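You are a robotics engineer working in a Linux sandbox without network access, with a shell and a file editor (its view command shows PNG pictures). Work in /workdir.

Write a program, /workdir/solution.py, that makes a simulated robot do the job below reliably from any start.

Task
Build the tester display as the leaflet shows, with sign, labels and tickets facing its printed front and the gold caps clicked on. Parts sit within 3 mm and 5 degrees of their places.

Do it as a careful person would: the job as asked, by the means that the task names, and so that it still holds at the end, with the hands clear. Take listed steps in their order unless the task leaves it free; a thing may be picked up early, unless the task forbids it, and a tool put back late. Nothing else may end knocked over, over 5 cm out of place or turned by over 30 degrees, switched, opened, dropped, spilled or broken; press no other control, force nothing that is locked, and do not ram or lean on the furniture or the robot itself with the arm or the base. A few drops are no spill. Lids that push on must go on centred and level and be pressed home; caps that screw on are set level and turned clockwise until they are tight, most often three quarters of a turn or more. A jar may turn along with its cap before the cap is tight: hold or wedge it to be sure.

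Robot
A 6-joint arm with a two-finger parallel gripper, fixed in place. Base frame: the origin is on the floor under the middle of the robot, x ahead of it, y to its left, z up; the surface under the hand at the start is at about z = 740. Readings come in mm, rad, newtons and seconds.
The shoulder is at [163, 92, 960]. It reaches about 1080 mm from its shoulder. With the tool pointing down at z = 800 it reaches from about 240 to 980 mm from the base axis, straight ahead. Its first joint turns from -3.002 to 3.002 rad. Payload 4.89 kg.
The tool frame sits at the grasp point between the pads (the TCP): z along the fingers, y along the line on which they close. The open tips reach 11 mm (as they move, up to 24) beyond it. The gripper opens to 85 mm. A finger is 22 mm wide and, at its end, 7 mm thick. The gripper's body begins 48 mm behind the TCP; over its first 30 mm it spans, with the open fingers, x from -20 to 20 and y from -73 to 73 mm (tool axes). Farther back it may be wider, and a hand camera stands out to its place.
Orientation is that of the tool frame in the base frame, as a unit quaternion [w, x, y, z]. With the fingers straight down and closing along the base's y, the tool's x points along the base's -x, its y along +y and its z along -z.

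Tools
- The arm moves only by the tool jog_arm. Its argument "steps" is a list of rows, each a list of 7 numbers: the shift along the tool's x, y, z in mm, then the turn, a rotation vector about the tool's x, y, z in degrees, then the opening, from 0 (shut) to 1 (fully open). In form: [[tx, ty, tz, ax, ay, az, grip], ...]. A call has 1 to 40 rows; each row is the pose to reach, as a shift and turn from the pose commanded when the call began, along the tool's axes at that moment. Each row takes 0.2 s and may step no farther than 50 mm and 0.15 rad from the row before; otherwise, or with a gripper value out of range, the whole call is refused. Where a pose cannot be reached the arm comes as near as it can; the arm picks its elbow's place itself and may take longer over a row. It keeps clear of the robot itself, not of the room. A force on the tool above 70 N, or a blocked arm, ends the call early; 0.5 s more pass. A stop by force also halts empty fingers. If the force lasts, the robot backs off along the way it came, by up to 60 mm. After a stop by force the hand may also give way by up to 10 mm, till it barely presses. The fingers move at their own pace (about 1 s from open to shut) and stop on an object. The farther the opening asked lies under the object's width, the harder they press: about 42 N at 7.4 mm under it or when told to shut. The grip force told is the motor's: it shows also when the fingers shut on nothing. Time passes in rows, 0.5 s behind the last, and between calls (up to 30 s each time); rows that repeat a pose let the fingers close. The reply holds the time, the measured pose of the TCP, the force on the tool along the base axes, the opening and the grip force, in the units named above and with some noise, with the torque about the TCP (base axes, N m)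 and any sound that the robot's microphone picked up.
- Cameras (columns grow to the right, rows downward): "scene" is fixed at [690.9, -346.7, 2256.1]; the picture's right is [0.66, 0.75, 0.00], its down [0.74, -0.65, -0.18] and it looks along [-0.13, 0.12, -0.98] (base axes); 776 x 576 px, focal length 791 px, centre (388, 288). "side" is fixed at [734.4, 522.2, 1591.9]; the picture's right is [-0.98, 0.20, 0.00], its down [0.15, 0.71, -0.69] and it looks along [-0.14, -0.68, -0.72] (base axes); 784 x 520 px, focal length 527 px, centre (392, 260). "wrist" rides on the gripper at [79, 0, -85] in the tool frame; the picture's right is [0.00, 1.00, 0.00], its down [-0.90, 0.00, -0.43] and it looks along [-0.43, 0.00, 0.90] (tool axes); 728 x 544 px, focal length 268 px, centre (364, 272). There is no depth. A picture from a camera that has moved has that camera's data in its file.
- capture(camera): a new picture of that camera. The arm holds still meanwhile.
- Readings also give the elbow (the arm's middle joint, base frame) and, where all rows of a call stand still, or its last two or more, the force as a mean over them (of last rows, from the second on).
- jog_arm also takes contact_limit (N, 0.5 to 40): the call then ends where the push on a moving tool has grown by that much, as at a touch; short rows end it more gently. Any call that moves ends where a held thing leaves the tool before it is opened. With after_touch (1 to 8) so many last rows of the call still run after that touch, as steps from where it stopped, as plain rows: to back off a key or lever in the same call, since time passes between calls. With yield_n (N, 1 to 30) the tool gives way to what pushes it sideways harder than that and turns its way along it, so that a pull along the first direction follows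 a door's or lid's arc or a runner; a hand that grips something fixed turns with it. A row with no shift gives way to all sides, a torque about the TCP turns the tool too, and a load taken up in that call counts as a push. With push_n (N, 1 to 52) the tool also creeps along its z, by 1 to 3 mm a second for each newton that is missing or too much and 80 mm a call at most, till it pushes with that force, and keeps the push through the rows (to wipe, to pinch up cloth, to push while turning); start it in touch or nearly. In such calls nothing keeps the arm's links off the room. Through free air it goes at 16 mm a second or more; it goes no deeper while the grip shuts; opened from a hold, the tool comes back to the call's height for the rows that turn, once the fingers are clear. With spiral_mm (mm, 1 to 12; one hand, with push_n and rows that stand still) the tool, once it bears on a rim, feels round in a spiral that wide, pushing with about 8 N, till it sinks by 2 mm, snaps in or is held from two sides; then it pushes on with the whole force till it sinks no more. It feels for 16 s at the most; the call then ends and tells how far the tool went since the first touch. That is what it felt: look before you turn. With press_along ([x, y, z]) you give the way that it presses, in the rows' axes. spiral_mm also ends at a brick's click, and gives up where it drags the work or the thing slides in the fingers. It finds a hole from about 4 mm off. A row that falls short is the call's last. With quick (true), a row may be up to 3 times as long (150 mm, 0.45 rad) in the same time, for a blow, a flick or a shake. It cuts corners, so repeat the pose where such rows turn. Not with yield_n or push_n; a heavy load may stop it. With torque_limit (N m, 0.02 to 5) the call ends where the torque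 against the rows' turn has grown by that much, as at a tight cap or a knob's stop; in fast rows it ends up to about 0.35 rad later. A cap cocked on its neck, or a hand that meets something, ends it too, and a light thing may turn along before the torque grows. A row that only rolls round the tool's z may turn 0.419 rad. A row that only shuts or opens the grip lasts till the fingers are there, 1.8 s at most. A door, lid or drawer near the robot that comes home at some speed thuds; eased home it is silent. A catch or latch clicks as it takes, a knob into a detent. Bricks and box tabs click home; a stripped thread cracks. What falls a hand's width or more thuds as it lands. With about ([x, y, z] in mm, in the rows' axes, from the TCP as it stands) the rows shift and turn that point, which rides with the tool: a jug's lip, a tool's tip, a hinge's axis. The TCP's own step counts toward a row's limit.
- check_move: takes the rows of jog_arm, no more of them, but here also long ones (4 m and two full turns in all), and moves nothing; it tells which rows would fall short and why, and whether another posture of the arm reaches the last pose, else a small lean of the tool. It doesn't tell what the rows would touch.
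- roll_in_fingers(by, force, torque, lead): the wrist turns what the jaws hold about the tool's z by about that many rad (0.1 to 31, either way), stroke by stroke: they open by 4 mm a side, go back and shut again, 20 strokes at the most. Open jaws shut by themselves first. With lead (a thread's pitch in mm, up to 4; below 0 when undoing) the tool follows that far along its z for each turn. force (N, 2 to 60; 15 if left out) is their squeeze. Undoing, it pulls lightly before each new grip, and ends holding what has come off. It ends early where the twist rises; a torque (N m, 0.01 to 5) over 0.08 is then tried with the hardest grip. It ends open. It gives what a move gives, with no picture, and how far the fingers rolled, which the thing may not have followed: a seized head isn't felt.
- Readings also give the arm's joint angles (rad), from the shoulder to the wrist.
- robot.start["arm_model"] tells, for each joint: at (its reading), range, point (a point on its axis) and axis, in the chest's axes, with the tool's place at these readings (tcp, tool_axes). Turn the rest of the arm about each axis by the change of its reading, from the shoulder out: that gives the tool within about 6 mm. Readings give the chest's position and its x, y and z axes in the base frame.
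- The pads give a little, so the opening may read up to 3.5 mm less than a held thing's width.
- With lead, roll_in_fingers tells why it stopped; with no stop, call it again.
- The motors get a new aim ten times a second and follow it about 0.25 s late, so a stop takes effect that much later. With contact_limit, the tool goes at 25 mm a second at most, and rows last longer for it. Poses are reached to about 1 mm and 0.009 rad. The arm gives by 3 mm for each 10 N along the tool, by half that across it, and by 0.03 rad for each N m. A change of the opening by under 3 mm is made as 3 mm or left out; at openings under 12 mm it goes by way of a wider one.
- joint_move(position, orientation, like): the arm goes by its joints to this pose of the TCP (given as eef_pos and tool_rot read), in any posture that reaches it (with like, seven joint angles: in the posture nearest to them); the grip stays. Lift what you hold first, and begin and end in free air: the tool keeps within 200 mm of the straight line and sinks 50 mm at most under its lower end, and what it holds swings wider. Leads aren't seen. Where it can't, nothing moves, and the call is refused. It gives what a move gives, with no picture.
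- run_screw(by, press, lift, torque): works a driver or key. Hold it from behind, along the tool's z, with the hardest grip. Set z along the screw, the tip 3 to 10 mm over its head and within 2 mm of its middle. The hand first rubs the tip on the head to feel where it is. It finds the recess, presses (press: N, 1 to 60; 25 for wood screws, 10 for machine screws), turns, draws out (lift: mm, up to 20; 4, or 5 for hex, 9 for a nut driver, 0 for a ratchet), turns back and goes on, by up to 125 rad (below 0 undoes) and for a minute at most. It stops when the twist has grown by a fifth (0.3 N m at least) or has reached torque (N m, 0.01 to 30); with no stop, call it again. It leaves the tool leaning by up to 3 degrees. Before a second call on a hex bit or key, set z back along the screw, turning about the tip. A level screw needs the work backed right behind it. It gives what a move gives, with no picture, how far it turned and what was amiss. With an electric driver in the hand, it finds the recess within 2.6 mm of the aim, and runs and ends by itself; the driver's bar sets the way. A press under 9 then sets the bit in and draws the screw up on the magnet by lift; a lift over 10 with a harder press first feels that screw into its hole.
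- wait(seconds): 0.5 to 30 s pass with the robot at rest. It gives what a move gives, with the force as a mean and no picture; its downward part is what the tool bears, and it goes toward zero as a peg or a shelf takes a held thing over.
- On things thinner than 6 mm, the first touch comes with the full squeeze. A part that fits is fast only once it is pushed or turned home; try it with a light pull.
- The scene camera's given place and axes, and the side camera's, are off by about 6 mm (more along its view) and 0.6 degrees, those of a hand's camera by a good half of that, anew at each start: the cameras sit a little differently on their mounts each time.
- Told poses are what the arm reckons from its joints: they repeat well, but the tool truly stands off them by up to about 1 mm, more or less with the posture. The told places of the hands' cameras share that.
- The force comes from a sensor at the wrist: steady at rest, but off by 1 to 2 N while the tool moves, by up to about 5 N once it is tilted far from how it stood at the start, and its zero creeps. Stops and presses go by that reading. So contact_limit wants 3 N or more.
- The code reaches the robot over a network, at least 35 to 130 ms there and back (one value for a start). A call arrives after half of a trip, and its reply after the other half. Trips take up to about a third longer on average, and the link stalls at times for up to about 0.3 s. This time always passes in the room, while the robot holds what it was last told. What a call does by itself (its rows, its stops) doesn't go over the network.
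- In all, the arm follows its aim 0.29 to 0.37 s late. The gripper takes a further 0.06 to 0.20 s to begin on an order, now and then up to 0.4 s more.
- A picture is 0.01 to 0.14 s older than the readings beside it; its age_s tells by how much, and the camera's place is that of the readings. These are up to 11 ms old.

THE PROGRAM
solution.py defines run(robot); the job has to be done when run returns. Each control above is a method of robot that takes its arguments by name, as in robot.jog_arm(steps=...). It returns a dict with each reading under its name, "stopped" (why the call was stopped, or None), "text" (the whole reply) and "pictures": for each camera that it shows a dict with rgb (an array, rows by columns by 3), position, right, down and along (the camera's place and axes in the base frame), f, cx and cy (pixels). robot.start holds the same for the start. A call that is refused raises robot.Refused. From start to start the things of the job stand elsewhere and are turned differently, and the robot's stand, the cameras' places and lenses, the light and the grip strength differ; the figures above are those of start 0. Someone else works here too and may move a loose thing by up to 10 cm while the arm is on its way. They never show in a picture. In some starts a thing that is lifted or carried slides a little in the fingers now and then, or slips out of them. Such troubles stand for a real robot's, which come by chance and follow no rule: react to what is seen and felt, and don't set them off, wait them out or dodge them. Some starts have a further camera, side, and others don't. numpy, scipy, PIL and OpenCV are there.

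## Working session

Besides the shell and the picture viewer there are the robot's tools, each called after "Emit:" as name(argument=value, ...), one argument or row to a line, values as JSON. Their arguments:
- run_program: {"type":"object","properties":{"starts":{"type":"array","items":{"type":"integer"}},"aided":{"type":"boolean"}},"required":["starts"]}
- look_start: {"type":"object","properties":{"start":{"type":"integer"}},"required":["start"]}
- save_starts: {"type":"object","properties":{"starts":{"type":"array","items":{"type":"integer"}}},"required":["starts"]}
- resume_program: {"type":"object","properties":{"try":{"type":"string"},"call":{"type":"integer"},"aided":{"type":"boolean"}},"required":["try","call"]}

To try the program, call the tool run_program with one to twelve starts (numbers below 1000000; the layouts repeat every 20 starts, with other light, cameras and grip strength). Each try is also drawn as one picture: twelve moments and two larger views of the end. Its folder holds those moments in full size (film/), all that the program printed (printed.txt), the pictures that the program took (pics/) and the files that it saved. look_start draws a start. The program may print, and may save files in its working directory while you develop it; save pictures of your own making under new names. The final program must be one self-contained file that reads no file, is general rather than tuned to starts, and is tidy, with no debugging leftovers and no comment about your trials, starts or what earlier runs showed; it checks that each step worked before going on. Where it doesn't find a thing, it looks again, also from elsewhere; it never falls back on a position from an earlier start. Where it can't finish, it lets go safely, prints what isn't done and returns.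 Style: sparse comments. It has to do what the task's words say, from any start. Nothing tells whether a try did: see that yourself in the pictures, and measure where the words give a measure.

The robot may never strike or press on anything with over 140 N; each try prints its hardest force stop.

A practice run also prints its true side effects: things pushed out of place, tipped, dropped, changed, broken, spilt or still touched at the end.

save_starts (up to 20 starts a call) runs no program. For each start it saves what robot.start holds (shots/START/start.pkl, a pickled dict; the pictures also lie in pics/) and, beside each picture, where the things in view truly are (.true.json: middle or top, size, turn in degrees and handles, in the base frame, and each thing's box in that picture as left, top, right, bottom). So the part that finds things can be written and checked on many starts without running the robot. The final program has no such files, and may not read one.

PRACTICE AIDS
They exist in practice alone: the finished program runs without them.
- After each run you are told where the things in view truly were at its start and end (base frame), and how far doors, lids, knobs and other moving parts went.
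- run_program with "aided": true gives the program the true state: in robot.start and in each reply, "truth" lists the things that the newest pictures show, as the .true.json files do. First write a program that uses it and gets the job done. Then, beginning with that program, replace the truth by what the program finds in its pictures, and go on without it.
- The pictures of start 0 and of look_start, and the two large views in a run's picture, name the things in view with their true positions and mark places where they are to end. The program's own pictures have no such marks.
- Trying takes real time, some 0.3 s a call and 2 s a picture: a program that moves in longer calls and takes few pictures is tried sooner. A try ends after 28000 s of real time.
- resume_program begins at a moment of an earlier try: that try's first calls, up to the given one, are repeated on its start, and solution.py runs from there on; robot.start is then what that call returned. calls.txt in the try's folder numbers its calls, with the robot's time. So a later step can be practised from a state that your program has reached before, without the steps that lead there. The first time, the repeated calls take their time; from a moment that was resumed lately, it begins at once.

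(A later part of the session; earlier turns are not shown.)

```bash
cd /workdir; cat dev/p3.py
```

```text
# ---------------------------------------------------------------- seeing

class View:
    """A picture with its camera. For the hand camera also the tool's pose and the hand's outline."""

    def __init__(self, picture):
        self.rgb = np.asarray(picture["rgb"], np.float32)
        axes = np.array([picture["right"], picture["down"], picture["along"]], float).T
        self.told = frame(Rotation.from_matrix(axes).as_matrix(), picture["position"])
        self.camera, self.tool, self.blockers = self.told, None, []
        self.focal = picture["f"]
        self.centre = np.array([picture["cx"], picture["cy"]]) - 0.5

    def project(self, points, camera=None):
        camera = self.camera if camera is None else camera
        local = (points - camera[:3, 3]) @ camera[:3, :3]
        return local[..., :2] / np.maximum(local[..., 2:], 1e-3) * self.focal + self.centre

    def shows(self, points, blockers=(), border=4):
        pixels = self.project(points)
        size = np.array(self.rgb.shape[1::-1])
        seen = ((pixels > border) & (pixels < size - border)).all(1)
        for solid in (*self.blockers, *blockers):
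            seen &= ~solid.hides(self.camera[:3, 3], points)
        return seen

    def covered(self, pixels, solids, distance=1500.0):
        """Which pixels look at one of the solids, within a distance."""
        rays = unit(np.c_[(pixels - self.centre) / self.focal, np.ones(len(pixels))])
        ends, hit = apply(self.camera, distance * rays), np.zeros(len(pixels), bool)
        for solid in solids:
            hit |= solid.hides(self.camera[:3, 3], ends)
        return hit

    def sample(self, pixels, image=None):
        image = self.rgb if image is None else image
        flat = np.clip(pixels, -9, 9999).astype(np.float32).reshape(len(pixels), -1, 2)
        values = cv2.remap(image, flat[..., 0], flat[..., 1], cv2.INTER_LINEAR,
                           borderMode=cv2.BORDER_REPLICATE)
        return values.reshape(pixels.shape[:-1] + image.shape[2:])

    def colours(self, points):
        return self.sample(self.project(points))


class Trace:
    """The picture's edges that lie across a shape's outline, within reach pixels of it."""
    STEP = 0.25

    def __init__(self, view, shape, pose, reach, blockers=(), floor=-np.inf):
        points, tangents = shape.outline(apply(inv(pose), view.camera[:3, 3]))
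        world = apply(pose, points)
        pixels = view.project(world)
        along = view.project(apply(pose, points + 0.1 * tangents)) - pixels
        depth = norm(world - view.camera[:3, 3], axis=1)
        keep = view.shows(world, blockers) & (world[:, 2] > floor)
        keep &= norm(along, axis=1) * depth / view.focal > 0.015
        self.view, self.points, self.pixels = view, points[keep], pixels[keep]
        along = unit(along[keep])
        self.normals = np.c_[along[:, 1], -along[:, 0]]
        self.offsets = np.arange(-np.ceil(reach) - 2, np.ceil(reach) + 2.01, self.STEP)
        self.peaks = self.where = np.zeros((0, len(self.offsets)))
        if not keep.any():
            return
        across = self.pixels[:, None] + self.offsets[:, None] * self.normals[:, None]
        profile = sum(view.sample(across + k * along[:, None]) for k in (-1, 0, 1)) / 3
        slope = gaussian_filter1d(profile, 0.6 / self.STEP, axis=1, order=1) / self.STEP
        slope = slope.mean(2) if shape.bright else np.sqrt((slope ** 2).mean(2))
        before, after = np.roll(slope, 1, 1), np.roll(slope, -1, 1)
        level = np.maximum(slope - 1.5, 0)
        self.peaks = np.where((slope > before) & (slope >= after), level / (level + 3), 0)
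        bend = np.minimum(before - 2 * slope + after, -1e-6)
        self.where = self.offsets + self.STEP * np.clip((before - after) / (2 * bend), -1, 1)

    def jacobian(self, pose, axes):
        """Pixels across each edge for one mm or degree of each of the six motions about axes."""
        moved = [axes @ twist(0.05 * e) @ inv(axes) @ pose for e in np.eye(6)]
        return np.stack([((self.view.project(apply(m, self.points)) - self.pixels)
                          * self.normals).sum(1) / 0.05 for m in moved], 1)

    def nearest(self, reach):
        """Offset and strength of the likeliest edge for each sample."""
        score = self.peaks * np.exp(-(self.offsets / reach) ** 2) * (np.abs(self.offsets) < 1.5 * reach)
        rows, best = np.arange(len(score)), score.argmax(1)
        return self.where[rows, best], self.peaks[rows, best] * (score[rows, best] > 0)


def vote(shape, pose, views, span, axes, **hidden):
    """The motion within span that lays most of the outline on edges."""
    span = np.array(span, float)
    rates = [Trace(view, shape, pose, 0, **hidden).jacobian(pose, axes) for view in views]
    if not sum(map(len, rates)):
        return np.zeros(6)
    typical = np.percentile(np.abs(np.vstack(rates)), 85, axis=0)
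    cell = max(0.7, (np.prod((2 * span * typical + 1)[span > 0]) / 12000) ** (1 / (span > 0).sum()))
    steps = [np.linspace(-s, s, 2 * int(np.ceil(s * t / cell)) + 1) for s, t in zip(span, typical)]
    grid = np.array(list(itertools.product(*steps)), np.float32)
    score = np.zeros(len(grid))
    for view, rate in zip(views, rates):
        if len(rate):
            trace = Trace(view, shape, pose, min(90, (np.abs(rate) @ span).max()), **hidden)
            spread = gaussian_filter1d(trace.peaks, cell / Trace.STEP, axis=1).astype(np.float32)
            for row in range(0, len(rate), 1 + len(rate) // 400):
                index = (grid @ rate[row] - trace.offsets[0]) / Trace.STEP + 0.5
                score += spread[row].take(index.astype(int), mode="clip")
    score *= 1 - 0.03 * norm(grid / np.maximum(span, 1e-6), axis=1)
    return grid[score.argmax()].astype(float)


def fit(shape, pose, views, span, loose, axes=None, **hidden):
    """Lays a shape on the pictures. Returns its pose and the share of its outline that is borne out.

    span is how far to search and loose how far to trust each of the six motions about axes.
    """
    own = axes is None
    axes = pose if own else axes
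    start, span, loose = pose, np.array(span, float), np.array(loose, float)
    motion = vote(shape, pose, views, span, axes, **hidden) if span.any() else np.zeros(6)
    stiffness = 1 / np.maximum(loose, 1e-4) ** 2
    share = 0.0
    for reach in (2.5, 2.0, 1.5, 1.2, 1.2):
        here = axes @ twist(motion)
        pose = here @ inv(axes) @ start
        traces = [Trace(view, shape, pose, 1.5 * reach, **hidden) for view in views]
        traces = [trace for trace in traces if len(trace.points)]
        if sum(len(trace.points) for trace in traces) < 12:
            return pose, 0.0
        rate = np.vstack([trace.jacobian(pose, here) for trace in traces])
        offset, strength = np.hstack([trace.nearest(reach) for trace in traces])
        step = np.zeros(6)
        for _ in range(4):
            miss = offset - rate @ step
            weight = strength ** 2 / (1 + (3 * miss / reach) ** 2)
            step = np.linalg.solve(rate.T * weight @ rate + np.diag(stiffness),
                                   rate.T * weight @ offset - stiffness * motion)
        motion = untwist(twist(motion) @ twist(step))
        share = np.mean((np.abs(offset - rate @ step) < 0.8) & (strength > 0.25))
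    return axes @ twist(motion) @ inv(axes) @ start, share


def coloured(rgb, colour):
    """How well white-balanced pixels match a colour, from 0 to 1."""
    hue, tolerance, low, high = COLOURS[colour]
    hsv = cv2.cvtColor(np.float32(rgb).reshape(len(rgb), -1, 3), cv2.COLOR_RGB2HSV).reshape(rgb.shape)
    match = np.clip((tolerance - np.abs(wrap(hsv[..., 0] - hue))) / 4 + 0.5, 0, 1)
    match *= np.clip(np.minimum(hsv[..., 1] - low, high + 0.02 - hsv[..., 1]) / 0.06 + 0.5, 0, 1)
    darkest, brightest = {"steel": (25, 160), "white": (90, 999)}.get(colour, (25, 999))
    return np.float32(match * (hsv[..., 2] > darkest) * (hsv[..., 2] < brightest))


def white_of(view):
    pixels = view.rgb[::4, ::4].reshape(-1, 3)
    level = pixels.min(1)
    low, high = np.percentile(level, [85, 96])
    return np.median(pixels[(level >= low) & (level <= high)], axis=0)


def plan_view(views, images, centre, half, cell):
    """Images laid onto the level plane through the frame centre; NaN where no view shows it."""
    x, y = grid_of(half, cell)
    points = apply(centre, np.stack([x, y, 0 * x], -1))
    total, count = np.zeros(x.shape), np.zeros(x.shape)
    for view, image in zip(views, images):
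        seen = view.shows(points.reshape(-1, 3)).reshape(x.shape)
        total += seen * view.sample(view.project(points), image)
        count += seen
    return np.float32(np.where(count > 0, total / np.maximum(count, 1), np.nan))


def matches(plan, pattern, centre, cell, angles, contrast):
    """For each angle the pose at which the pattern fits the plan best, the best first."""
    found = []
    middle = (np.array(plan.shape[::-1]) - 1) / 2
    pattern = np.float32((pattern - pattern.mean()) / pattern.std() / pattern.size)
    rows, columns = pattern.shape
    for angle in angles:
        turning = cv2.getRotationMatrix2D(tuple(middle), float(angle), 1)
        turned = cv2.warpAffine(plan, turning, plan.shape[::-1], borderMode=cv2.BORDER_REPLICATE)
        mean, square = (cv2.blur(a, (columns, rows), anchor=(0, 0))[:1 - rows, :1 - columns]
                        for a in (turned, turned ** 2))
        score = cv2.matchTemplate(turned, pattern, cv2.TM_CCORR)
        _, best, _, corner = cv2.minMaxLoc(score / np.sqrt(np.abs(square - mean ** 2) + contrast ** 2))
        offset = (corner + (np.array([columns, rows]) - 1) / 2 - middle) * cell
        found.append((best, centre @ turn(z=angle) @ shift(*offset)))
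    return sorted(found, key=lambda match: -match[0])


def find_mat(views, around):
    cell, centre = 8.0, shift(*around[:2], TABLE_Z + MAT_THICKNESS)
    masks = []
    for view in views:
        rgb = cv2.GaussianBlur(view.rgb * (235 / white_of(view)), (0, 0), 1.2)
        masks.append(coloured(rgb, "mat") * (np.abs(rgb[..., 2] - 140) < 60))
    plan = np.nan_to_num(plan_view(views, masks, centre, (1150, 1150), cell))
    x, y = grid_of(np.array(MAT_SIZE) / 2 + 50, cell)
    pattern = np.float32((np.abs(x) < MAT_SIZE[0] / 2) & (np.abs(y) < MAT_SIZE[1] / 2))
    score, pose = matches(plan, pattern, centre, cell, range(0, 180, 3), 0.3)[0]
    dbg("mat", score, untwist(pose))  #dbg
    return pose if score > 0.25 else None


def find_leaflet(views, mat):
    """The middle of the leaflet's foot, by its print, or None."""
    cell, centre = 4.0, mat @ shift(0, MAT_SIZE[1] / 2 + 130, -MAT_THICKNESS)
    greys = [view.rgb.max(2) + 5 for view in views]
    inks = [np.clip(0.85 - grey / cv2.morphologyEx(grey, cv2.MORPH_CLOSE, np.ones((7, 7))), 0, 0.3)
            for grey in greys]
    plan = np.sqrt(np.nan_to_num(plan_view(views, inks, centre, (900, 120), cell)))
    plan = np.pad(plan, ((50, 50), (0, 0)))
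    x, y = grid_of((LEAFLET_WIDTH / 2 + 50, 70), cell)
    pattern = np.float32(np.abs(x) < LEAFLET_WIDTH / 2) * ((np.abs(y) < 5) + 0.5 * (y > 35))
    score, pose = matches(plan, pattern, centre, cell, range(-20, 21), 0.05)[0]
    dbg("leaflet", score, untwist(inv(mat) @ pose))  #dbg
    return pose if score > 0.35 else None


def find_plate(shape, views, mat, foot, enough, blockers=()):
    cell, centre = 3.0, raised(mat, foot + shape.height)
    images = [cv2.GaussianBlur(view.rgb.mean(2), (0, 0), 0.8) for view in views]
    plan = plan_view(views, images, centre, (520, 520), cell)
    plan = np.nan_to_num(plan, nan=float(np.nanmedian(plan)))
    best = None, enough
    for _, pose in matches(plan, shape.drawing(cell), centre, cell, range(0, 360, 3), 12)[:4]:
        found = fit(shape, raised(pose, -shape.height), views, (9, 9, 0, 0, 0, 2.5),
                    (20, 20, 3, 0, 0, 5), blockers=blockers)
        dbg("plate", _, untwist(inv(mat) @ found[0]), found[1])  #dbg
        best = max(best, found, key=lambda f: f[1])
    return best[0]


def colour_peaks(kind, colour, views, mat):
    """Poses at which the kind's core shows the colour from all views, the best first."""
    cell, height = 3.0, RACK_FLOOR if kind.rack else 0.0
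    x, y = grid_of(np.array(MAT_SIZE) / 2 + (40, 75), cell)
    images = [cv2.GaussianBlur(coloured(cv2.GaussianBlur(view.rgb, (0, 0), 0.8), colour), (0, 0), 0.8)
              for view in views]
    total, count = np.zeros(x.shape), np.zeros(x.shape)
    core = kind.core
    floor = apply(mat, np.stack([x, y, 0 * x + height], -1))
    for view, image in zip(views, images):
        middle = floor + core[:, 2].mean() * UP
        steep = unit(view.camera[:3, 3] - middle)[..., 2] ** 2
        weight = steep * view.shows(middle.reshape(-1, 3)).reshape(x.shape)
        for point in core:
            total += weight * view.sample(view.project(floor + mat[:3, :3] @ point), image)
        count += weight * len(core)
    score = cv2.GaussianBlur(total / np.maximum(count, 0.3 * len(core)), (0, 0), 1)
    score -= cv2.GaussianBlur(score, (0, 0), 9, borderType=cv2.BORDER_REPLICATE)
    rows, columns = np.nonzero((score == maximum_filter(score, 11)) & (score > 0.12))
    peaks = sorted(zip(rows, columns), key=lambda peak: -score[peak])
    return [mat @ shift(x[peak], y[peak], height) for peak in peaks]


def colour_share(part, pose, views, blockers=()):
    """How much of a part's core shows its colour; 1 if none of that is in sight."""
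    shares = []
    for view in views if part.kind.core is not None else ():
        points = apply(pose, part.kind.core)
        points = points[view.shows(points, blockers)]
        if len(points) > 2:
            shares.append(sum(coloured(view.colours(points), colour) for colour in part.colours).mean())
    return np.mean(shares) if shares else 1.0


def evidence(view, alike):
    """1 where a picture shows one of some colours, 0 where that may be a known thing, else -1.

    alike holds for each of the colours the known things that have it.
    """
    rgb = cv2.GaussianBlur(view.rgb, (0, 0), 0.7)
    image = np.full(rgb.shape[:2], -1, np.float32)
    for colour, solids in alike.items():
        rows, columns = np.nonzero(coloured(rgb, colour) > 0.5)
        image[rows, columns] = ~view.covered(np.c_[columns, rows], solids)
    return cv2.morphologyEx(image, cv2.MORPH_CLOSE, np.ones((5, 5)))


def blobs(shape, views, alike, mat, things, near):
    """The places on the mat and around it where the colours show from all sides, the likeliest first."""
    steps = np.arange(-520.0, 520, 5), np.arange(-220.0, 380, 5), np.arange(-7.0, 130, 5)
    grid = apply(mat, np.stack(np.meshgrid(*steps, indexing="ij"), -1))
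    shown = np.array([view.sample(view.project(grid), evidence(view, alike)) for view in views])
    likely = (shown > 0.5).sum(0) > 1
    share, shown = np.zeros(likely.shape, np.float32), shown[:, likely]
    if likely.any():
        seen = np.array([view.shows(grid[likely], things) for view in views]) * np.abs(shown)
        share[likely] = (seen * (shown > 0)).sum(0) / (seen.sum(0) + 0.4)
    labels, _ = label(maximum_filter(share, 3) > 0.68)
    labels, weights, points = labels[share > 0.68], share[share > 0.68] ** 3, grid[share > 0.68]
    found = []
    for number in np.unique(labels):
        inside = labels == number
        middle = np.average(points[inside], axis=0, weights=weights[inside])
        size = min(weights[inside].sum() / shape.radius, 1.5)
        found.append((size / (1 + norm((middle - near)[:2]) / 150), middle))
    dbg("blobs", [(worth, apply(inv(mat), middle).round()) for worth, middle in sorted(found, key=lambda blob: -blob[0])[:4]])  #dbg
    return [middle for _, middle in sorted(found, key=lambda blob: -blob[0])]


def likely_poses(shape, views, alike, things, around):
    """Unlike poses in which a shape's silhouette covers most of the colour and little else, the best first."""
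    rng, chains, tries = np.random.default_rng(0), 240, 10
    points, normals = shape.patches(140, rng)
    images = []
    for view in views:
        image = evidence(view, alike)
        pixels = np.indices(image.shape)[::-1, 2::4, 2::4]
        hidden = view.covered(pixels.reshape(2, -1).T, things + view.blockers,
                              norm(view.camera[:3, 3] - around) - 0.3 * shape.radius)
        hidden = cv2.resize(np.float32(hidden).reshape(pixels.shape[1:]), image.shape[::-1])
        images.append(cv2.GaussianBlur(np.where(image < 0, hidden - 1, image), (0, 0), 1.2))
        images[-1][[0, -1]] = images[-1][:, [0, -1]] = 0
    turns = Rotation.random(chains, random_state=rng).as_matrix()
    places = around + rng.normal(0, 0.25 * shape.radius, (chains, 3))
    for size in np.geomspace(1, 0.02, 24):
        change = rng.normal(0, size, (chains, tries, 6)) * (np.arange(tries) > 0)[:, None]
        turned = Rotation.from_rotvec(0.45 * change[..., :3].reshape(-1, 3)).as_matrix()
        turned = turns[:, None] @ turned.reshape(chains, tries, 3, 3)
        placed = places[:, None] + (3 + 0.2 * shape.radius) * change[..., 3:]
        world = (points - shape.middle) @ turned.swapaxes(2, 3) + placed[:, :, None]
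        scores = sum((np.maximum(unit(view.camera[:3, 3] - around) @ turned @ normals.T, 0)
                      * view.sample(view.project(world), image)).mean(2) for view, image in zip(views, images))
        best = np.arange(chains), scores.argmax(1)
        turns, places, scores = turned[best], placed[best], scores[best]
    poses = []
    for i in np.argsort(-scores):
        pose = frame(turns[i], places[i]) @ shift(*-shape.middle)
        if scores[i] > 0.75 * scores.max() > 0 and len(poses) < 4 and all(
                shape.distance(apply(inv(other) @ pose, points)).max() > 2 + shape.radius / 20 for other in poses):
            poses.append(pose)
            dbg("  likely", 4 * scores[i] / len(views), tilt(pose), places[i], level=2)  #dbg
    return poses


def marks(part, pose, views, blockers=()):
    """Above zero if a part's groove or print shows where the pose has it, below if it doesn't."""
    if part.kind is POST:
        points, normal = spots([10], (-6, 0, 6), POST_TOP - np.arange(10, GROOVE - 8, 3)), (1, 0, 0)
    elif part.kind is POT:
        points, normal = spots(np.linspace(-10, 10, 30), np.linspace(-10, 10, 30), [36]), UP
    elif part.kind is TICKET:
        points, normal = spots(np.linspace(-14, 14, 50), [-1.5], np.linspace(16, 21, 8)), (0, -1, 0)
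    elif part.kind is SIGN:
        points, normal = spots(np.linspace(-70, 70, 70), [-1.5], np.linspace(25, 70, 22)), (0, -1, 0)
    else:
        return 0.0
    points, found = apply(pose, points), []
    for view in views:
        sight = view.camera[:3, 3] - points.mean(0)
        square = unit(sight) @ pose[:3, :3] @ normal
        seen = view.shows(points, blockers)
        if square > 0.3 and seen.mean() > (0.5 if part.kind is SIGN else 0.999):
            rgb = view.colours(points[seen])
            if part.kind is POST:
                one, middle, other = rgb.reshape(3, -1).mean(1)
                contrast = np.log((one + other + 2) / (2 * middle + 2))
            else:
                contrast = np.ptp(np.percentile(rgb.min(1) / (rgb.max(1) + 5), [25, 95]))
            found.append((square / norm(sight), contrast))
    return max(found)[1] - 0.13 if found else 0.0


def label_turn(pose, views, blockers=()):
    """By how much a tester's label is turned off the front of pose."""
    angles = np.arange(-180.0, 180.0)
    out = np.c_[np.sin(np.radians(angles)), -np.cos(np.radians(angles)), 0 * angles]
    points = apply(pose, 15 * out[:, None] + LABEL_HEIGHTS[:, None] * UP)
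    evidence, looked, rise = np.zeros((3, 360))
    for view in views:
        sight = apply(inv(pose), view.camera[:3, 3]) - 15 * out - 37 * UP
        square = (unit(sight) * out).sum(1)
        seen = view.shows(points.reshape(-1, 3), blockers).reshape(360, -1)
        good = (square > np.maximum(0.1, 0.35 * norm(unit(sight)[:, :2], axis=1))) & (seen.sum(1) >= 6)
        if good.any():
            rgb = view.colours(points)
            pale = rgb.min(2) / np.maximum(rgb.max(2), 1)
            level = np.nanpercentile(np.where(seen, pale, np.nan)[good], 65, axis=1)
            evidence[good] += np.clip((level - 0.68) / 0.15, -1, 1)
            looked += good
            slope = gaussian_filter1d(pale, 1.5, axis=0, order=1, mode="wrap")
            rise += good * (slope * seen).mean(1) * square / norm(sight, axis=1)
    window = np.abs(wrap(angles[:, None] - angles)) < LABEL_HALF_ANGLE
    rough = np.argmax(window @ (evidence - 0.02 * gaussian_filter1d(np.float64(looked > 0), 30, mode="wrap")))
    if (window[rough] & (evidence > 0)).sum() < 15:
        return angles[rough] if evidence[np.abs(angles) < 35].sum() < -15 else 0.0
    near = angles[rough] + np.arange(-14, 14.1, 0.25)
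    left, right = (np.interp(near + s * LABEL_HALF_ANGLE, angles, rise, period=360) for s in (-1, 1))
    return wrap(near[gaussian_filter1d(left - right, 6).argmax()])


def lettering_turn(part, pose, view):
    """By how much the word on a pot's lid is turned, or None if it doesn't show."""
    x, y = grid_of((18, 18), 0.3)
    points = apply(pose, np.stack([x, y, 0 * x + part.kind.shape.height], -1))
    inside = np.hypot(x, y) < 17
    if not view.shows(points[inside]).all():
        return None
    rgb = view.colours(points)
    pale = cv2.GaussianBlur(rgb.min(2) / (rgb.max(2) + 5), (0, 0), 0.8)
    pale = cv2.morphologyEx(pale, cv2.MORPH_TOPHAT, np.ones((19, 19)))[inside]
    ground, peak = np.percentile(pale, [50, 99])
    if peak - ground < 0.08:
        return None
    ink = (pale - ground) / (peak - ground) - 0.3
    where, ink = np.c_[x[inside], y[inside]][ink > 0], ink[ink > 0]
    spread = np.cov(where.T, aweights=ink)
    rough = np.degrees(np.arctan2(2 * spread[0, 1], spread[0, 0] - spread[1, 1]) / 2)

    def rows(angle):
        heights = where @ (-np.sin(np.radians(angle)), np.cos(np.radians(angle)))
        return np.histogram(heights, 240, (-12, 12), weights=ink)[0]

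    angle = max(rough + np.arange(-12, 12, 0.5), key=lambda a: norm(gaussian_filter1d(rows(a), 4, order=1)))
    slope = gaussian_filter1d(rows(angle), 4, order=1)
    low, high = slope.argmax(), slope.argmin()
    above, below = rows(angle)[high + 9:high + 35].sum(), rows(angle)[max(0, low - 35):max(0, low - 9)].sum()
    dbg("lettering", rough, angle, above, below, peak - ground, level=2)  #dbg
    # The green pot's word has a descender, the other two have ascenders.
    return wrap(angle + 180 * ((above > below) == (part.colour == "green")))


def calibrate(views, poses, base):
    """The hand camera's true place against its told one, and the base's pose, from views of it."""
    found = []
    for view, pose in zip(views, poses):
        trace = Trace(view, BASE, pose, 2)
        offset, strength = trace.nearest(1.3)
        good = strength > 0.3
        found.append((trace.points[good], trace.normals[good],
                      (trace.pixels + offset[:, None] * trace.normals)[good]))

    def unpack(x):
        return twist(x[:6]), base @ standing(x[6:9], x[9])

    def misses(x):
        error, pose = unpack(x)
        return np.concatenate([((view.project(apply(pose, points), view.told @ error) - pixels)
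                                * normals).sum(1) for view, (points, normals, pixels) in zip(views, found)])

    rough = least_squares(misses, np.zeros(10))
    fine = least_squares(misses, rough.x, loss="cauchy", f_scale=0.4)
    return unpack(fine.x)
```

```bash
cd /workdir; cat dev/p4.py
```

```text
# ---------------------------------------------------------------- the arm

FULL_OPENING = 85.0


def tip_reach(opening):
    """How far the finger tips stand beyond the TCP."""
    return 24.3 - 0.94 * (57.15 - np.sqrt(57.15 ** 2 - (opening / 2 - 4.9) ** 2))


def finger_solids(opening):
    inner, tip = opening / 2, tip_reach(opening)
    solids = [Solid((-20, -42, -100), (20, 42, -48))]
    for s in (-1, 1):
        solids += [Solid((-11, s * inner, tip - 38), (11, s * (inner + 7), tip)),
                   Solid((-8, s * inner, tip - 42), (8, s * (inner + 13), tip - 6)),
                   Solid((-14, s * inner, -45), (14, s * (inner + 30), tip - 41)),
                   Solid((-20, s * inner / 2, -60), (20, s * (inner + 8), -36)),
                   Solid((-14, s * 30, -84), (14, s * (62 + opening / 8), tip - 62))]
    return solids


@functools.lru_cache(None)
def hand_points(opening):
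    solids = finger_solids(opening) + [Solid((-55, -15, -120), (-32, 15, -83)),
                                       Solid((35, -15, -125), (97, 15, -83))]
    return np.vstack([s.surface(7) for s in solids] + [drum(38, -200, -100).surface(12)])


def yaw_and_swing(tool):
    """A tool's turn about the vertical, and its lean as a rotation vector after that turn."""
    down = tool[:3, :3] @ pointing_down()[:3, :3].T
    _, _, z, w = Rotation.from_matrix(down).as_quat()
    yaw = np.degrees(2 * np.arctan2(z, w))
    return yaw, untwist(turn(z=-yaw) @ frame(down))[3:]


def between(a, b, step, angle_step, spins=0):
    """Tool poses from a to b that start and end gently, with so many full turns added to the yaw."""
    (yaw, swing), (last_yaw, last_swing) = yaw_and_swing(a), yaw_and_swing(b)
    turning, leaning, way = wrap(last_yaw - yaw) + 360 * spins, last_swing - swing, b[:3, 3] - a[:3, 3]
    count = int(np.ceil(1.6 * max(norm(way) / step, (abs(turning) + norm(leaning)) / angle_step) + 1e-3))
    return [standing(a[:3, 3] + t * way, yaw + t * turning) @ turn(*swing + t * leaning) @ pointing_down()
            for t in (1 - np.cos(np.pi * np.arange(1, count + 1) / count)) / 2]


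def way_out(tool):
    """Upward, but not against either finger."""
    return unit(UP - tool[:3, 1] * tool[2, 1])


class Arm:
    """Moves the tool, keeps track of the commanded pose, and knows what the arm reaches."""

    def __init__(self, robot):
        self.robot, self.snapped = robot, False
        self.read(robot.start)
        self.aim, self.opening = self.pose, FULL_OPENING
        model = robot.start["arm_model"]
        point, axis, tcp = np.array(model["point"]), np.array(model["axis"]), np.array(model["tcp"])
        self.shoulder = point[0] + robot.start["chest position"]
        self.upper = norm(np.cross(point[3] - point[1], axis[1]))
        self.fore = norm(np.cross(point[4] - point[3], axis[1]))
        self.length = (tcp - point[5]) @ axis[6]
        self.wrist = abs((tcp - point[4]) @ axis[5])
        self.offset = (tcp - self.length * axis[6] - point[0]) @ axis[1]
        self.roll_limit = np.degrees(model["range"][6][1]) - 10

    def read(self, reply):
        self.reply = reply
        w, x, y, z = reply["tool_rot"]
        self.pose = frame(Rotation.from_quat([x, y, z, w]).as_matrix(), reply["eef_pos"])
        self.width = reply["width"]
        self.snapped |= "snap" in str(reply.get("heard"))

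    def posture(self, pose):
        """Stretch of the elbow (1 is straight), roll of the last joint, and balls round the wrist."""
        along = pose[:3, 2]
        centre = pose[:3, 3] - self.length * along
        out = centre - self.shoulder
        swing = np.arctan2(out[1], out[0]) - np.arcsin(min(1, self.offset / norm(out[:2])))
        side = np.array([-np.sin(swing), np.cos(swing), 0])
        back = unit(np.cross(side, along))
        roll = np.degrees(np.arctan2(np.cross(back, pose[:3, 0]) @ along, back @ pose[:3, 0]))
        joint = centre + self.wrist * back
        span = joint - self.offset * side - self.shoulder
        cosine = (norm(span) ** 2 + self.fore ** 2 - self.upper ** 2) / (2 * norm(span) * self.fore)
        elbow = turn(*side * np.degrees(np.arccos(min(1, cosine))))[:3, :3] @ -unit(span)
        end = joint - self.offset * side
        balls = [centre - 20 * along, centre + 50 * back, joint + 20 * back, (joint + end) / 2, end,
                 end - 20 * side, end + 70 * elbow, end + 140 * elbow]
        return norm(span) / (self.upper + self.fore), roll, np.array(balls)

    def reaches(self, pose, slack=0.0):
        stretch, roll, _ = self.posture(pose)
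        return 0.24 - slack < stretch < 0.992 + slack / 3 and abs(roll) < self.roll_limit + 400 * slack

    def sweep(self, a, b, step=44.0, angle_step=7.5):
        """Poses from a to b, turning the way that the last joint allows."""
        short = between(a, b, step, angle_step)
        rolls = np.array([self.posture(pose)[1] for pose in [a] + short])
        spins = int(np.round((np.unwrap(rolls, period=360)[-1] - rolls[-1]) / 360))
        return between(a, b, step, angle_step, spins) if spins else short

    def jog(self, poses, **options):
        """One call. Returns why it stopped, or None."""
        start = self.aim
        rows = [[*map(float, untwist(inv(start) @ pose)), self.opening / FULL_OPENING] for pose in poses]
        try:
            self.read(self.robot.jog_arm(steps=rows, **options))
        except self.robot.Refused as refusal:
            raise Trouble(f"a move was refused ({refusal})") from refusal
        stopped = self.reply["stopped"]
        way = unit(poses[-1][:3, 3] - start[:3, 3])
        if stopped and "row's line" in stopped and np.allclose(start[:3, :3], poses[-1][:3, :3]):
            self.aim = shift(*way * (way @ (self.pose[:3, 3] - start[:3, 3]))) @ start
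        elif stopped:
            self.aim = self.pose
        else:
            self.aim = poses[-1]
        dbg("  jog", len(rows), options, untwist(inv(self.aim) @ self.pose), self.reply["force"], self.width, self.reply["grip_force"], stopped and stopped[:90], self.reply.get("heard", ""), level=2)  #dbg
        return stopped

    def follow(self, poses):
        """Goes through poses in free air."""
        while poses:
            count = 1
            while count < min(len(poses), 40) and norm(untwist(inv(self.aim) @ poses[count])[3:]) < 170:
                count += 1
            stopped = self.jog(poses[:count])
            if stopped:
                raise Trouble(f"a move stopped ({stopped})")
            poses = poses[count:]
        error = untwist(inv(self.aim) @ self.pose)
        self.aim = self.aim @ twist(error * np.where(np.abs(error) > (1, 1, 1, 0.5, 0.5, 0.5), 1, 0.25))
        if norm(error[:3]) > 12 or norm(error[3:]) > 6:
            raise Trouble("a move fell short")

    def glide(self, pose, step=25.0):
        self.follow(self.sweep(self.aim, pose, step))

    def settle(self, pose, tolerance=0.45):
        """Goes to a pose close by and trims what the joints' friction leaves."""
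        self.glide(pose)
        for _ in range(3):
            error = (pose[:3, 3] - self.pose[:3, 3]) * (1, 1, 0)
            if norm(error) < tolerance:
                break
            self.jog([shift(*0.7 * error) @ self.aim])

    def advance(self, way, limit, step=5.0):
        """Shifts by way until the force has grown by limit. Tells whether it did."""
        count = int(np.clip(np.ceil(norm(way) / step), 1, 40))
        stopped = self.jog([shift(*way * (i + 1) / count) @ self.aim for i in range(count)],
                           contact_limit=limit)
        if stopped and "force" not in stopped:
            raise Trouble(f"a move stopped ({stopped})")
        return bool(stopped)

    def press(self, force, way=np.zeros(3)):
        """Pushes down with a force while it shifts by way, and comes up again."""
        self.jog([shift(*way * i / 12) @ self.aim for i in range(1, 13)], push_n=force,
                 press_along=[float(-c) for c in self.aim[2, :3]])
        self.jog(between(self.aim, raised(self.aim, 20 + 0.6 * force), 15, 5))
        self.aim = self.pose

    def grip(self, opening):
        self.opening = float(np.clip(opening, 0, FULL_OPENING))
        self.jog([self.aim])

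    def holds(self):
        self.jog([self.aim] * 4)
        return self.width > 1.2 and self.reply["grip_force"] > 2.5
```

```bash
cd /workdir; cat dev/p5.py
```

```text
# ---------------------------------------------------------------- the bench

TALLEST = 235.0
WRIST_RADIUS = 52.0
SIGHT = np.array([[79.0, 0.0, -85.0], [-0.17, 0.0, 0.985]])


def gap(points, solids, enough):
    """The least distance from the points to the solids, as far as it is under enough."""
    low, high = points.min(0) - enough, points.max(0) + enough
    for solid in solids:
        extent = np.abs(solid.pose[:3, :3]) @ solid.half
        if (solid.pose[:3, 3] + extent > low).all() and (solid.pose[:3, 3] - extent < high).all():
            enough = min(enough, solid.distance(points).min())
    return enough


class Bench:
    """Knows what stands where, and takes the hand and its camera from place to place in between."""

    def __init__(self, robot):
        self.robot, self.arm = robot, Arm(robot)
        self.parts = leaflet()
        self.mat = self.base = self.leaflet = None
        self.surveyed, self.asides = False, itertools.cycle((0, 70, -50, 130))
        self.held = self.hold = None
        self.error, self.balance, self.mounts = np.eye(4), None, []

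    def part_of(self, kind):
        return next(part for part in self.parts if part.kind is kind)

    def standing_about(self, *but):
        return [p for p in self.parts if p.pose is not None and p is not self.held and p not in but]

    def things(self, *but):
        solids = [solid for part in self.standing_about(*but) for solid in part.solids()]
        return solids + ([] if self.base is None or BASE in but else [BASE.solids[0].at(self.base)])

    def racks(self):
        return [block(*p.kind.rack[:2], -RACK_FLOOR, p.kind.rack[2] - RACK_FLOOR).at(p.home)
                for p in self.parts if p.home is not None]

    def floors(self):
        return [MAT.solids[0].at(self.mat), block(3000, 3000, -99, -MAT_THICKNESS).at(self.mat)]

    def grounds(self):
        return self.floors() + [BASE.solids[0].at(self.base)]

    def room(self):
        """The wall and the leaning leaflet behind the mat, and the cloths beside it."""
        half = MAT_SIZE[0] / 2
        foot, width = shift(0, MAT_SIZE[1] / 2 + 30, -MAT_THICKNESS), 1800
        if self.leaflet is not None:
            foot, width = inv(self.mat) @ self.leaflet @ shift(y=-12), LEAFLET_WIDTH + 100
        solids = [block(width, 200, 0, 380, 0, 100).at(foot @ turn(x=-27)),
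                  block(3000, 200, -99, 1500, 0, WALL_Y + 100)]
        solids += [block(300, 500, -MAT_THICKNESS, 25, s * (half + 160)) for s in (-1, 1)]
        if not self.surveyed:
            solids.append(block(MAT_SIZE[0] + 40, MAT_SIZE[1] + 40, 0, TALLEST))
        return [solid.at(self.mat) for solid in solids]

    def obstacles(self, *but):
        return self.room() + self.racks() + self.things(*but)

    def clearance(self, pose, opening, solids, enough, laden=False):
        points = hand_points(round(opening))
        if laden and self.held:
            points = np.vstack([points, apply(self.hold, self.held.kind.shape.skin)])
        wrist = gap(self.arm.posture(pose)[2], solids, enough + WRIST_RADIUS) - WRIST_RADIUS
        return gap(apply(pose, points), solids, wrist) if wrist > 0 else wrist

    def within_reach(self, pose):
        inward = unit((self.arm.shoulder - pose[:3, 3]) * (1, 1, 0))
        for _ in range(60):
            if self.arm.posture(pose)[0] > 0.965:
                pose = shift(*10 * inward) @ pose
        return pose

    def routes(self, start, goal):
        """Ways from start to goal: straight, over the top, by the front, and then any way round."""
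        yield [goal]
        top = max(start[2, 3], goal[2, 3])
        forward = -self.mat[:3, 1]
        options = itertools.product((0, 30, 70, 120, 180, 250, 330), (0, 50, 90, 150), (0, 50, 150))
        for rise, out, back in sorted(options, key=sum):
            ends = shift(*out * forward) @ start, shift(*back * forward) @ goal
            above = [self.within_reach(raised(pose, top + rise - pose[2, 3])) for pose in ends]
            yield [ends[0], *above, ends[1], goal]
        rng = np.random.default_rng(0)
        for size in np.linspace(60, 260, 300):
            ends = [raised(pose, rng.choice((0, 25, 60))) for pose in (start, goal)]
            vias = [self.within_reach(shift(*size * rng.uniform((-1, -1, 0), 1)) @ pose) for pose in ends]
            yield [ends[0], *vias, ends[1], goal]

    def travel(self, goal):
        arm, start = self.arm, self.arm.aim
        solids = self.obstacles() + self.floors()
        opening = arm.width if self.held else max(arm.width, arm.opening)
        ends = [(pose[:3, 3], self.clearance(pose, opening, solids, 18, True)) for pose in (start, goal)]
        rooms = {}

        def free(pose, widening):
            key = pose.round(2).tobytes()
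            if key not in rooms:
                reached = arm.reaches(pose, 0.01)
                rooms[key] = self.clearance(pose, opening, solids, 20, True) if reached else -np.inf
            return rooms[key] >= min(18, *(room - 1.5 + widening * norm(pose[:3, 3] - end)
                                           for end, room in ends))

        for widening, count in ((0.12, 85), (0.04, 85), (0.04, None), (0.0, None)):
            for route in itertools.islice(self.routes(start, goal), count):
                if all(free(pose, widening) for pose in route):
                    poses = [pose for a, b in zip([start] + route, route)
                             if not np.allclose(a, b, atol=1e-3) for pose in arm.sweep(a, b)]
                    if all(free(pose, widening) for pose in poses):
                        dbg(" travel", widening, count, len(poses), untwist(inv(self.mat) @ goal)[:3], [e[1] for e in ends], level=2)  #dbg
                        return arm.follow(poses)
        raise Trouble("there is no free way for the hand")

    def vantage(self, point, distance, yaw=0.0, lean=0.0):
        """A tool pose from which the camera sees a point well, or None."""
        solids = self.obstacles() + self.floors()
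        pose = frame((self.mat @ pointing_down(yaw, lean))[:3, :3])
        pose = shift(*point - apply(pose, SIGHT[0] + distance * SIGHT[1])) @ pose
        for rise in range(0, 200, 20):
            tried = self.within_reach(raised(pose, rise))
            if self.arm.reaches(tried) and self.clearance(tried, self.arm.width, solids, 25, True) >= 22:
                return tried
        return None

    def look(self):
        view = View(self.robot.capture(camera="wrist")["pictures"]["wrist"])
        if self.balance is None:
            white = white_of(view)
            self.balance = white.mean() / white
        view.rgb *= self.balance
        self.mounts.append(untwist(inv(self.arm.pose) @ view.told))
        view.tool = view.told @ inv(twist(np.median(self.mounts, axis=0)))
        view.camera = view.told @ self.error
        view.blockers = [solid.at(view.tool, 0.3) for solid in finger_solids(self.arm.width + 1.2)]
        dbg_view(view)  #dbg
        return view

    def look_from(self, stations):
        views = []
        for station in stations:
            pose = self.vantage(*station)
            if pose is not None:
                self.travel(pose)
                views.append(self.look())
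        return views

    def overview(self, aside=0):
        side = 1 if apply(inv(self.mat), self.arm.aim[:3, 3])[0] > 0 else -1
        there = [(apply(self.mat, (side * x, aside - 40, 0)), 410) for x in (330, 110, -110, -330)]
        back = [(apply(self.mat, (side * x, aside - 30, 0)), 450, 0, 25) for x in (-270, 0, 270)]
        return self.look_from(there + back)

    def look_round(self, point, distance):
        turns = (-90, 30), (0, 30), (0, -10), (90, 30), (160, 20)
        return self.look_from([(point, distance, *turning) for turning in turns])


class Surveyor(Bench):
    """Finds the mat, the base and the parts, and the hand camera's true place."""

    def find_mat(self):
        for _ in range(4):
            picture = self.robot.capture(camera="scene")["pictures"]["scene"]
            self.mat = find_mat([View(picture)], self.arm.pose[:3, 3])
            if self.mat is not None:
                if self.mat[:3, 1] @ (self.mat[:3, 3] - self.arm.shoulder) < 0:
                    self.mat = self.mat @ turn(z=180)
                return
            inward = unit((self.arm.shoulder - self.arm.aim[:3, 3]) * (1, 1, 0))
            self.arm.glide(shift(*40 * inward + 50 * UP) @ self.arm.aim)
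        raise Trouble("the mat isn't to be seen")

    def find_base(self, views):
        """The base's rough pose; views gains closer ones."""
        for _ in range(2):
            base = find_plate(BASE, views, self.mat, BASE_THICKNESS, 0.25)
            middle = (self.mat if base is None else base)[:3, 3]
            views += self.look_from([(middle, 340, 90), (middle, 340, -90)])
            if base is not None:
                return standing(middle, heading(base))
        raise Trouble("the base isn't to be seen")

    def calibrate(self, views, span):
        fits = [fit(BASE, self.base, [view], (span, span, 0.7 * span, 0, 0, span / 8), (20, 20, 9, 1, 1, 2),
                    blockers=self.things(BASE)) for view in views]
        good = [(view, pose) for view, (pose, share) in zip(views, fits) if share > 0.5]
        dbg("calibration shares", [share for _, share in fits])  #dbg
        if len(good) < 3:
            raise Trouble("the base isn't seen well enough")
        self.error, self.base = calibrate(*zip(*good), self.base)
        dbg("calibration", untwist(self.error), untwist(self.base))  #dbg
        self.mat[2, 3] = self.base[2, 3] - BASE_THICKNESS
        for view in views:
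            view.camera = view.told @ self.error

    def survey(self):
        self.surveyed, self.base = False, None
        for part in self.parts:
            part.pose = part.home = None
        self.find_mat()
        views = self.overview()
        self.base = self.find_base(views)
        self.calibrate(views, 12)
        self.mat, _ = fit(MAT, self.mat, views, (40, 40, 0, 0, 0, 4), (50, 50, 0, 0, 0, 5),
                          blockers=self.things())
        self.leaflet = find_leaflet(views, self.mat)
        order = (SHELF, POST, SIGN, TESTER, SUPPORT, POT, CAP, TICKET, CUP)
        for part in sorted(self.parts, key=lambda p: order.index(p.kind)):
            pose, score = self.locate(part, views)
            part.pose = pose if score > 0.42 else None
        self.surveyed = all(part.pose is not None for part in self.parts if part.kind is POST)
        middle = self.base[:3, 3]
        views += self.look_from([(middle, 200, -90), (middle, 230, 0, 25), (middle, 190, 0, -10),
                                 (middle, 200, 90), (middle, 220, 170, -15)])
        self.calibrate(views, 3)
        for part in self.standing_about():
            part.pose = self.facing(part, self.refit(part, part.pose, views, 2)[0], views)
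            if part.kind.rack:
                part.home = standing(part.pose[:3, 3], heading(part.pose))
        self.find_missing(views)
        self.surveyed = True

    def survey_again(self):
        """Looks whether the base and the loose parts are still where they were, and finds them if not."""
        views = self.overview(next(self.asides))
        try:
            self.follow_base(views)
        except Trouble:
            self.move_base(self.find_base(views))
            self.follow_base(views, 6)
        for part in self.standing_about():
            if not part.done:
                pose, score = self.rate(part, part.pose, views, 3)
                dbg("again", part.name, score, level=1 + (score > 0.7))  #dbg
                if score < 0.55 or norm((pose - part.pose)[:3, 3]) > 3:
                    part.lose()
        self.find_missing(views)

    def find_missing(self, views):
        for part in self.parts:
            if part.pose is None:
                pose, score = self.locate(part, views)
                if score < 0.75:
                    pose, score = max((pose, score), self.search(part, views), key=lambda found: found[1])
                part.pose = pose if score > 0.42 else None

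    def move_base(self, base):
        for part in self.parts:
            if part.done:
                part.pose = base @ inv(self.base) @ part.pose
        self.base = base

    def follow_base(self, views, span=3):
        hiding = self.held.solids() if self.held else []
        base, share = fit(BASE, self.base, views, (span, span, 0, 0, 0, span / 6), (5, 5, 1, 0, 0, 1),
                          blockers=self.things(BASE) + hiding)
        dbg("base", untwist(inv(self.base) @ base), share, level=1 + (share > 0.8))  #dbg
        if share < 0.5:
            raise Trouble("the base isn't where it was")
        self.move_base(base)

    def refit(self, part, pose, views, span):
        """A loose part's pose and the share of its outline that is borne out."""
        kind, askew = part.kind, tilt(pose) > 3
        yaw = 0 if kind.round and tilt(pose) < 8 else 10
        loose = np.array([30, 30, 0.6, 0, 0, yaw])
        if len(views) > 2 and askew:
            loose[2:5] = 4, 8, 8
        elif len(views) > 2 and kind is SIGN:
            loose[3] = 3
        racked = kind.rack and tilt(pose) < 8
        axes = standing(apply(pose, kind.shape.middle * (tilt(pose) > 20)), heading(pose))
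        pose, share = fit(kind.shape, pose, views, (span, span, 0, 0, 0, min(span, yaw, 6)), loose, axes,
                          blockers=self.things(part) + ([] if racked else self.racks()),
                          floor=self.mat[2, 3] + kind.rack[2] + 1 if racked else -np.inf)
        return self.rested(part, pose), share

    def rested(self, part, pose):
        """The pose of a fallen part, put right on the surface that it lies on."""
        if tilt(pose) < 20:
            return pose
        shape, up = part.kind.shape, pose[2, :3]
        if norm(up - up.round()) * shape.radius < 1.5 and not part.kind.round:
            pose = pose @ shift(*shape.middle) @ turn(*np.degrees(np.cross(up.round(), up))) @ shift(*-shape.middle)
        air = gap(apply(pose, shape.skin), self.grounds(), 9)
        return raised(pose, -air * (abs(air) < 2))

    def rate(self, part, guess, views, span):
        pose, share = self.refit(part, guess, views, span)
        return pose, share * min(1.0, 0.4 + colour_share(part, pose, views, self.things(part)))

    def guesses(self, part, views):
        """Poses in which a part may be standing on the mat or in its rack."""
        kind, others = part.kind, self.things(part)
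        if kind is SHELF:
            levels = (0, BASE_THICKNESS) if self.surveyed else (0,)
            return [find_plate(kind.shape, views, self.mat, level, 0.0, others) for level in levels]
        poses = [pose for pose in colour_peaks(kind, part.colour, views, self.mat)
                 if gap(apply(pose, [(0, 0, 12)]), others, 9) > 6][:8]
        if kind is SIGN:
            poses += [pose @ shift(y=-2) @ turn(x=-3) for pose in poses]
        if kind is POT:
            for pose in list(poses):
                on_mat = apply(inv(self.mat), pose[:3, 3])
                over = np.abs(on_mat[:2]) - np.array(MAT_SIZE) / 2
                if over.max() > -5:
                    out = np.sign(on_mat) * np.r_[over == over.max(), 0]
                    poses.append(pose @ shift(*-5 * out - 4 * UP) @ turn(*14 * np.cross(UP, out)))
                    poses.append(raised(pose, -MAT_THICKNESS))
        return poses

    def locate(self, part, views):
        """The pose of a part that stands upright, and how well the views bear it out."""
        pose, score = None, 0.0
        for guess in self.guesses(part, views):
            if guess is not None and score < 0.85:
                pose, score = max((pose, score), self.rate(part, guess, views, 9), key=lambda f: f[1])
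        dbg("located", part.name, None if pose is None else untwist(inv(self.mat) @ pose), score)  #dbg
        return None if pose is None else self.facing(part, pose, views), score

    def alike(self, part):
        """For each of a part's colours the other things that may show it."""
        margins = [(3000, 1000, -10, -9, 0, s * (MAT_SIZE[1] / 2 + 498)) for s in (-1, 1)]
        margins += [(1000, 3000, -10, -9, s * (MAT_SIZE[0] / 2 + 498)) for s in (-1, 1)]
        small = self.things(part, BASE, self.part_of(SHELF))
        others = {"white": self.things(part) + [block(*margin).at(self.mat) for margin in margins],
                  "wood": small + self.racks()}
        return {colour: [solid.at(np.eye(4), 1) for solid in others.get(colour, small)]
                for colour in part.colours}

    def search(self, part, views):
        """The pose of a part that may lie anywhere in any way, from close by where its colour shows."""
        kind, alike, best = part.kind, self.alike(part), (None, 0.0)
        about = self.things(part) + self.racks()
        hiding = self.grounds() + self.room()
        hiding += [solid.at(np.eye(4), 2) for solid in self.things(part, BASE) + self.racks()]
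        near = self.base[:3, 3] if part.last_seen is None else part.last_seen
        span = np.array([2, 2, 2 + kind.shape.height / 40, 3, 3, 0 if kind.round else 3])
        for middle in blobs(kind.shape, views, alike, self.mat, hiding, near)[:3]:
            close = self.look_round(middle, 150 + kind.shape.radius)
            dbg_state(self, "searched " + part.name, middle=middle, close=len(close))  #dbg
            if len(close) < 2:
                continue
            found = []
            for pose, twin in itertools.product(likely_poses(kind.shape, close, alike, about, middle), kind.twins):
                pose = pose @ kind.twin(*twin)
                pose, share = fit(kind.shape, pose, close, span, 2 * span, pose @ shift(*kind.shape.middle),
                                  blockers=about)
                share *= min(1.0, 0.4 + colour_share(part, pose, close, about))
                if gap(apply(pose, kind.shape.skin), about + self.floors(), 9) < 4:
                    found.append((share + np.clip(marks(part, pose, close, about), -0.1, 0.1), share, pose))
                    dbg("  fit", twin, tilt(pose), share, found[-1][0], level=2)  #dbg
            if found:
                _, share, pose = max(found, key=lambda f: f[0])
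                if tilt(pose) < 3:
                    pose = standing(pose[:3, 3], heading(pose))
                dbg("searched", part.name, apply(inv(self.mat) @ pose, kind.shape.middle), tilt(pose), share)  #dbg
                best = max(best, (self.rested(part, self.facing(part, pose, close)), share), key=lambda f: f[1])
            if best[1] > 0.6:
                break
        return best

    def facing(self, part, pose, views):
        """A part's pose, turned as its groove or its print shows."""
        kind, others = part.kind, self.things(part)
        if kind is TESTER and tilt(pose) < 20:
            return pose @ turn(z=label_turn(pose, views, others))
        if kind is POT and tilt(pose) < 20:
            for view in sorted(views, key=lambda v: norm(v.camera[:3, 3] - pose[:3, 3])):
                angle = lettering_turn(part, pose, view)
                if angle is not None:
                    return pose @ turn(z=angle)
        if kind.round:
            return pose
        near = [view for view in views if kind is POST or norm(view.camera[:3, 3] - pose[:3, 3]) < 260]
        front, back = (marks(part, pose @ turn(z=spin), near, others) for spin in (0, 180))
        dbg("marks", part.name, front, back, level=1 + (front > back - 0.02))  #dbg
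        return pose @ turn(z=180) if back > front + 0.09 else pose
```

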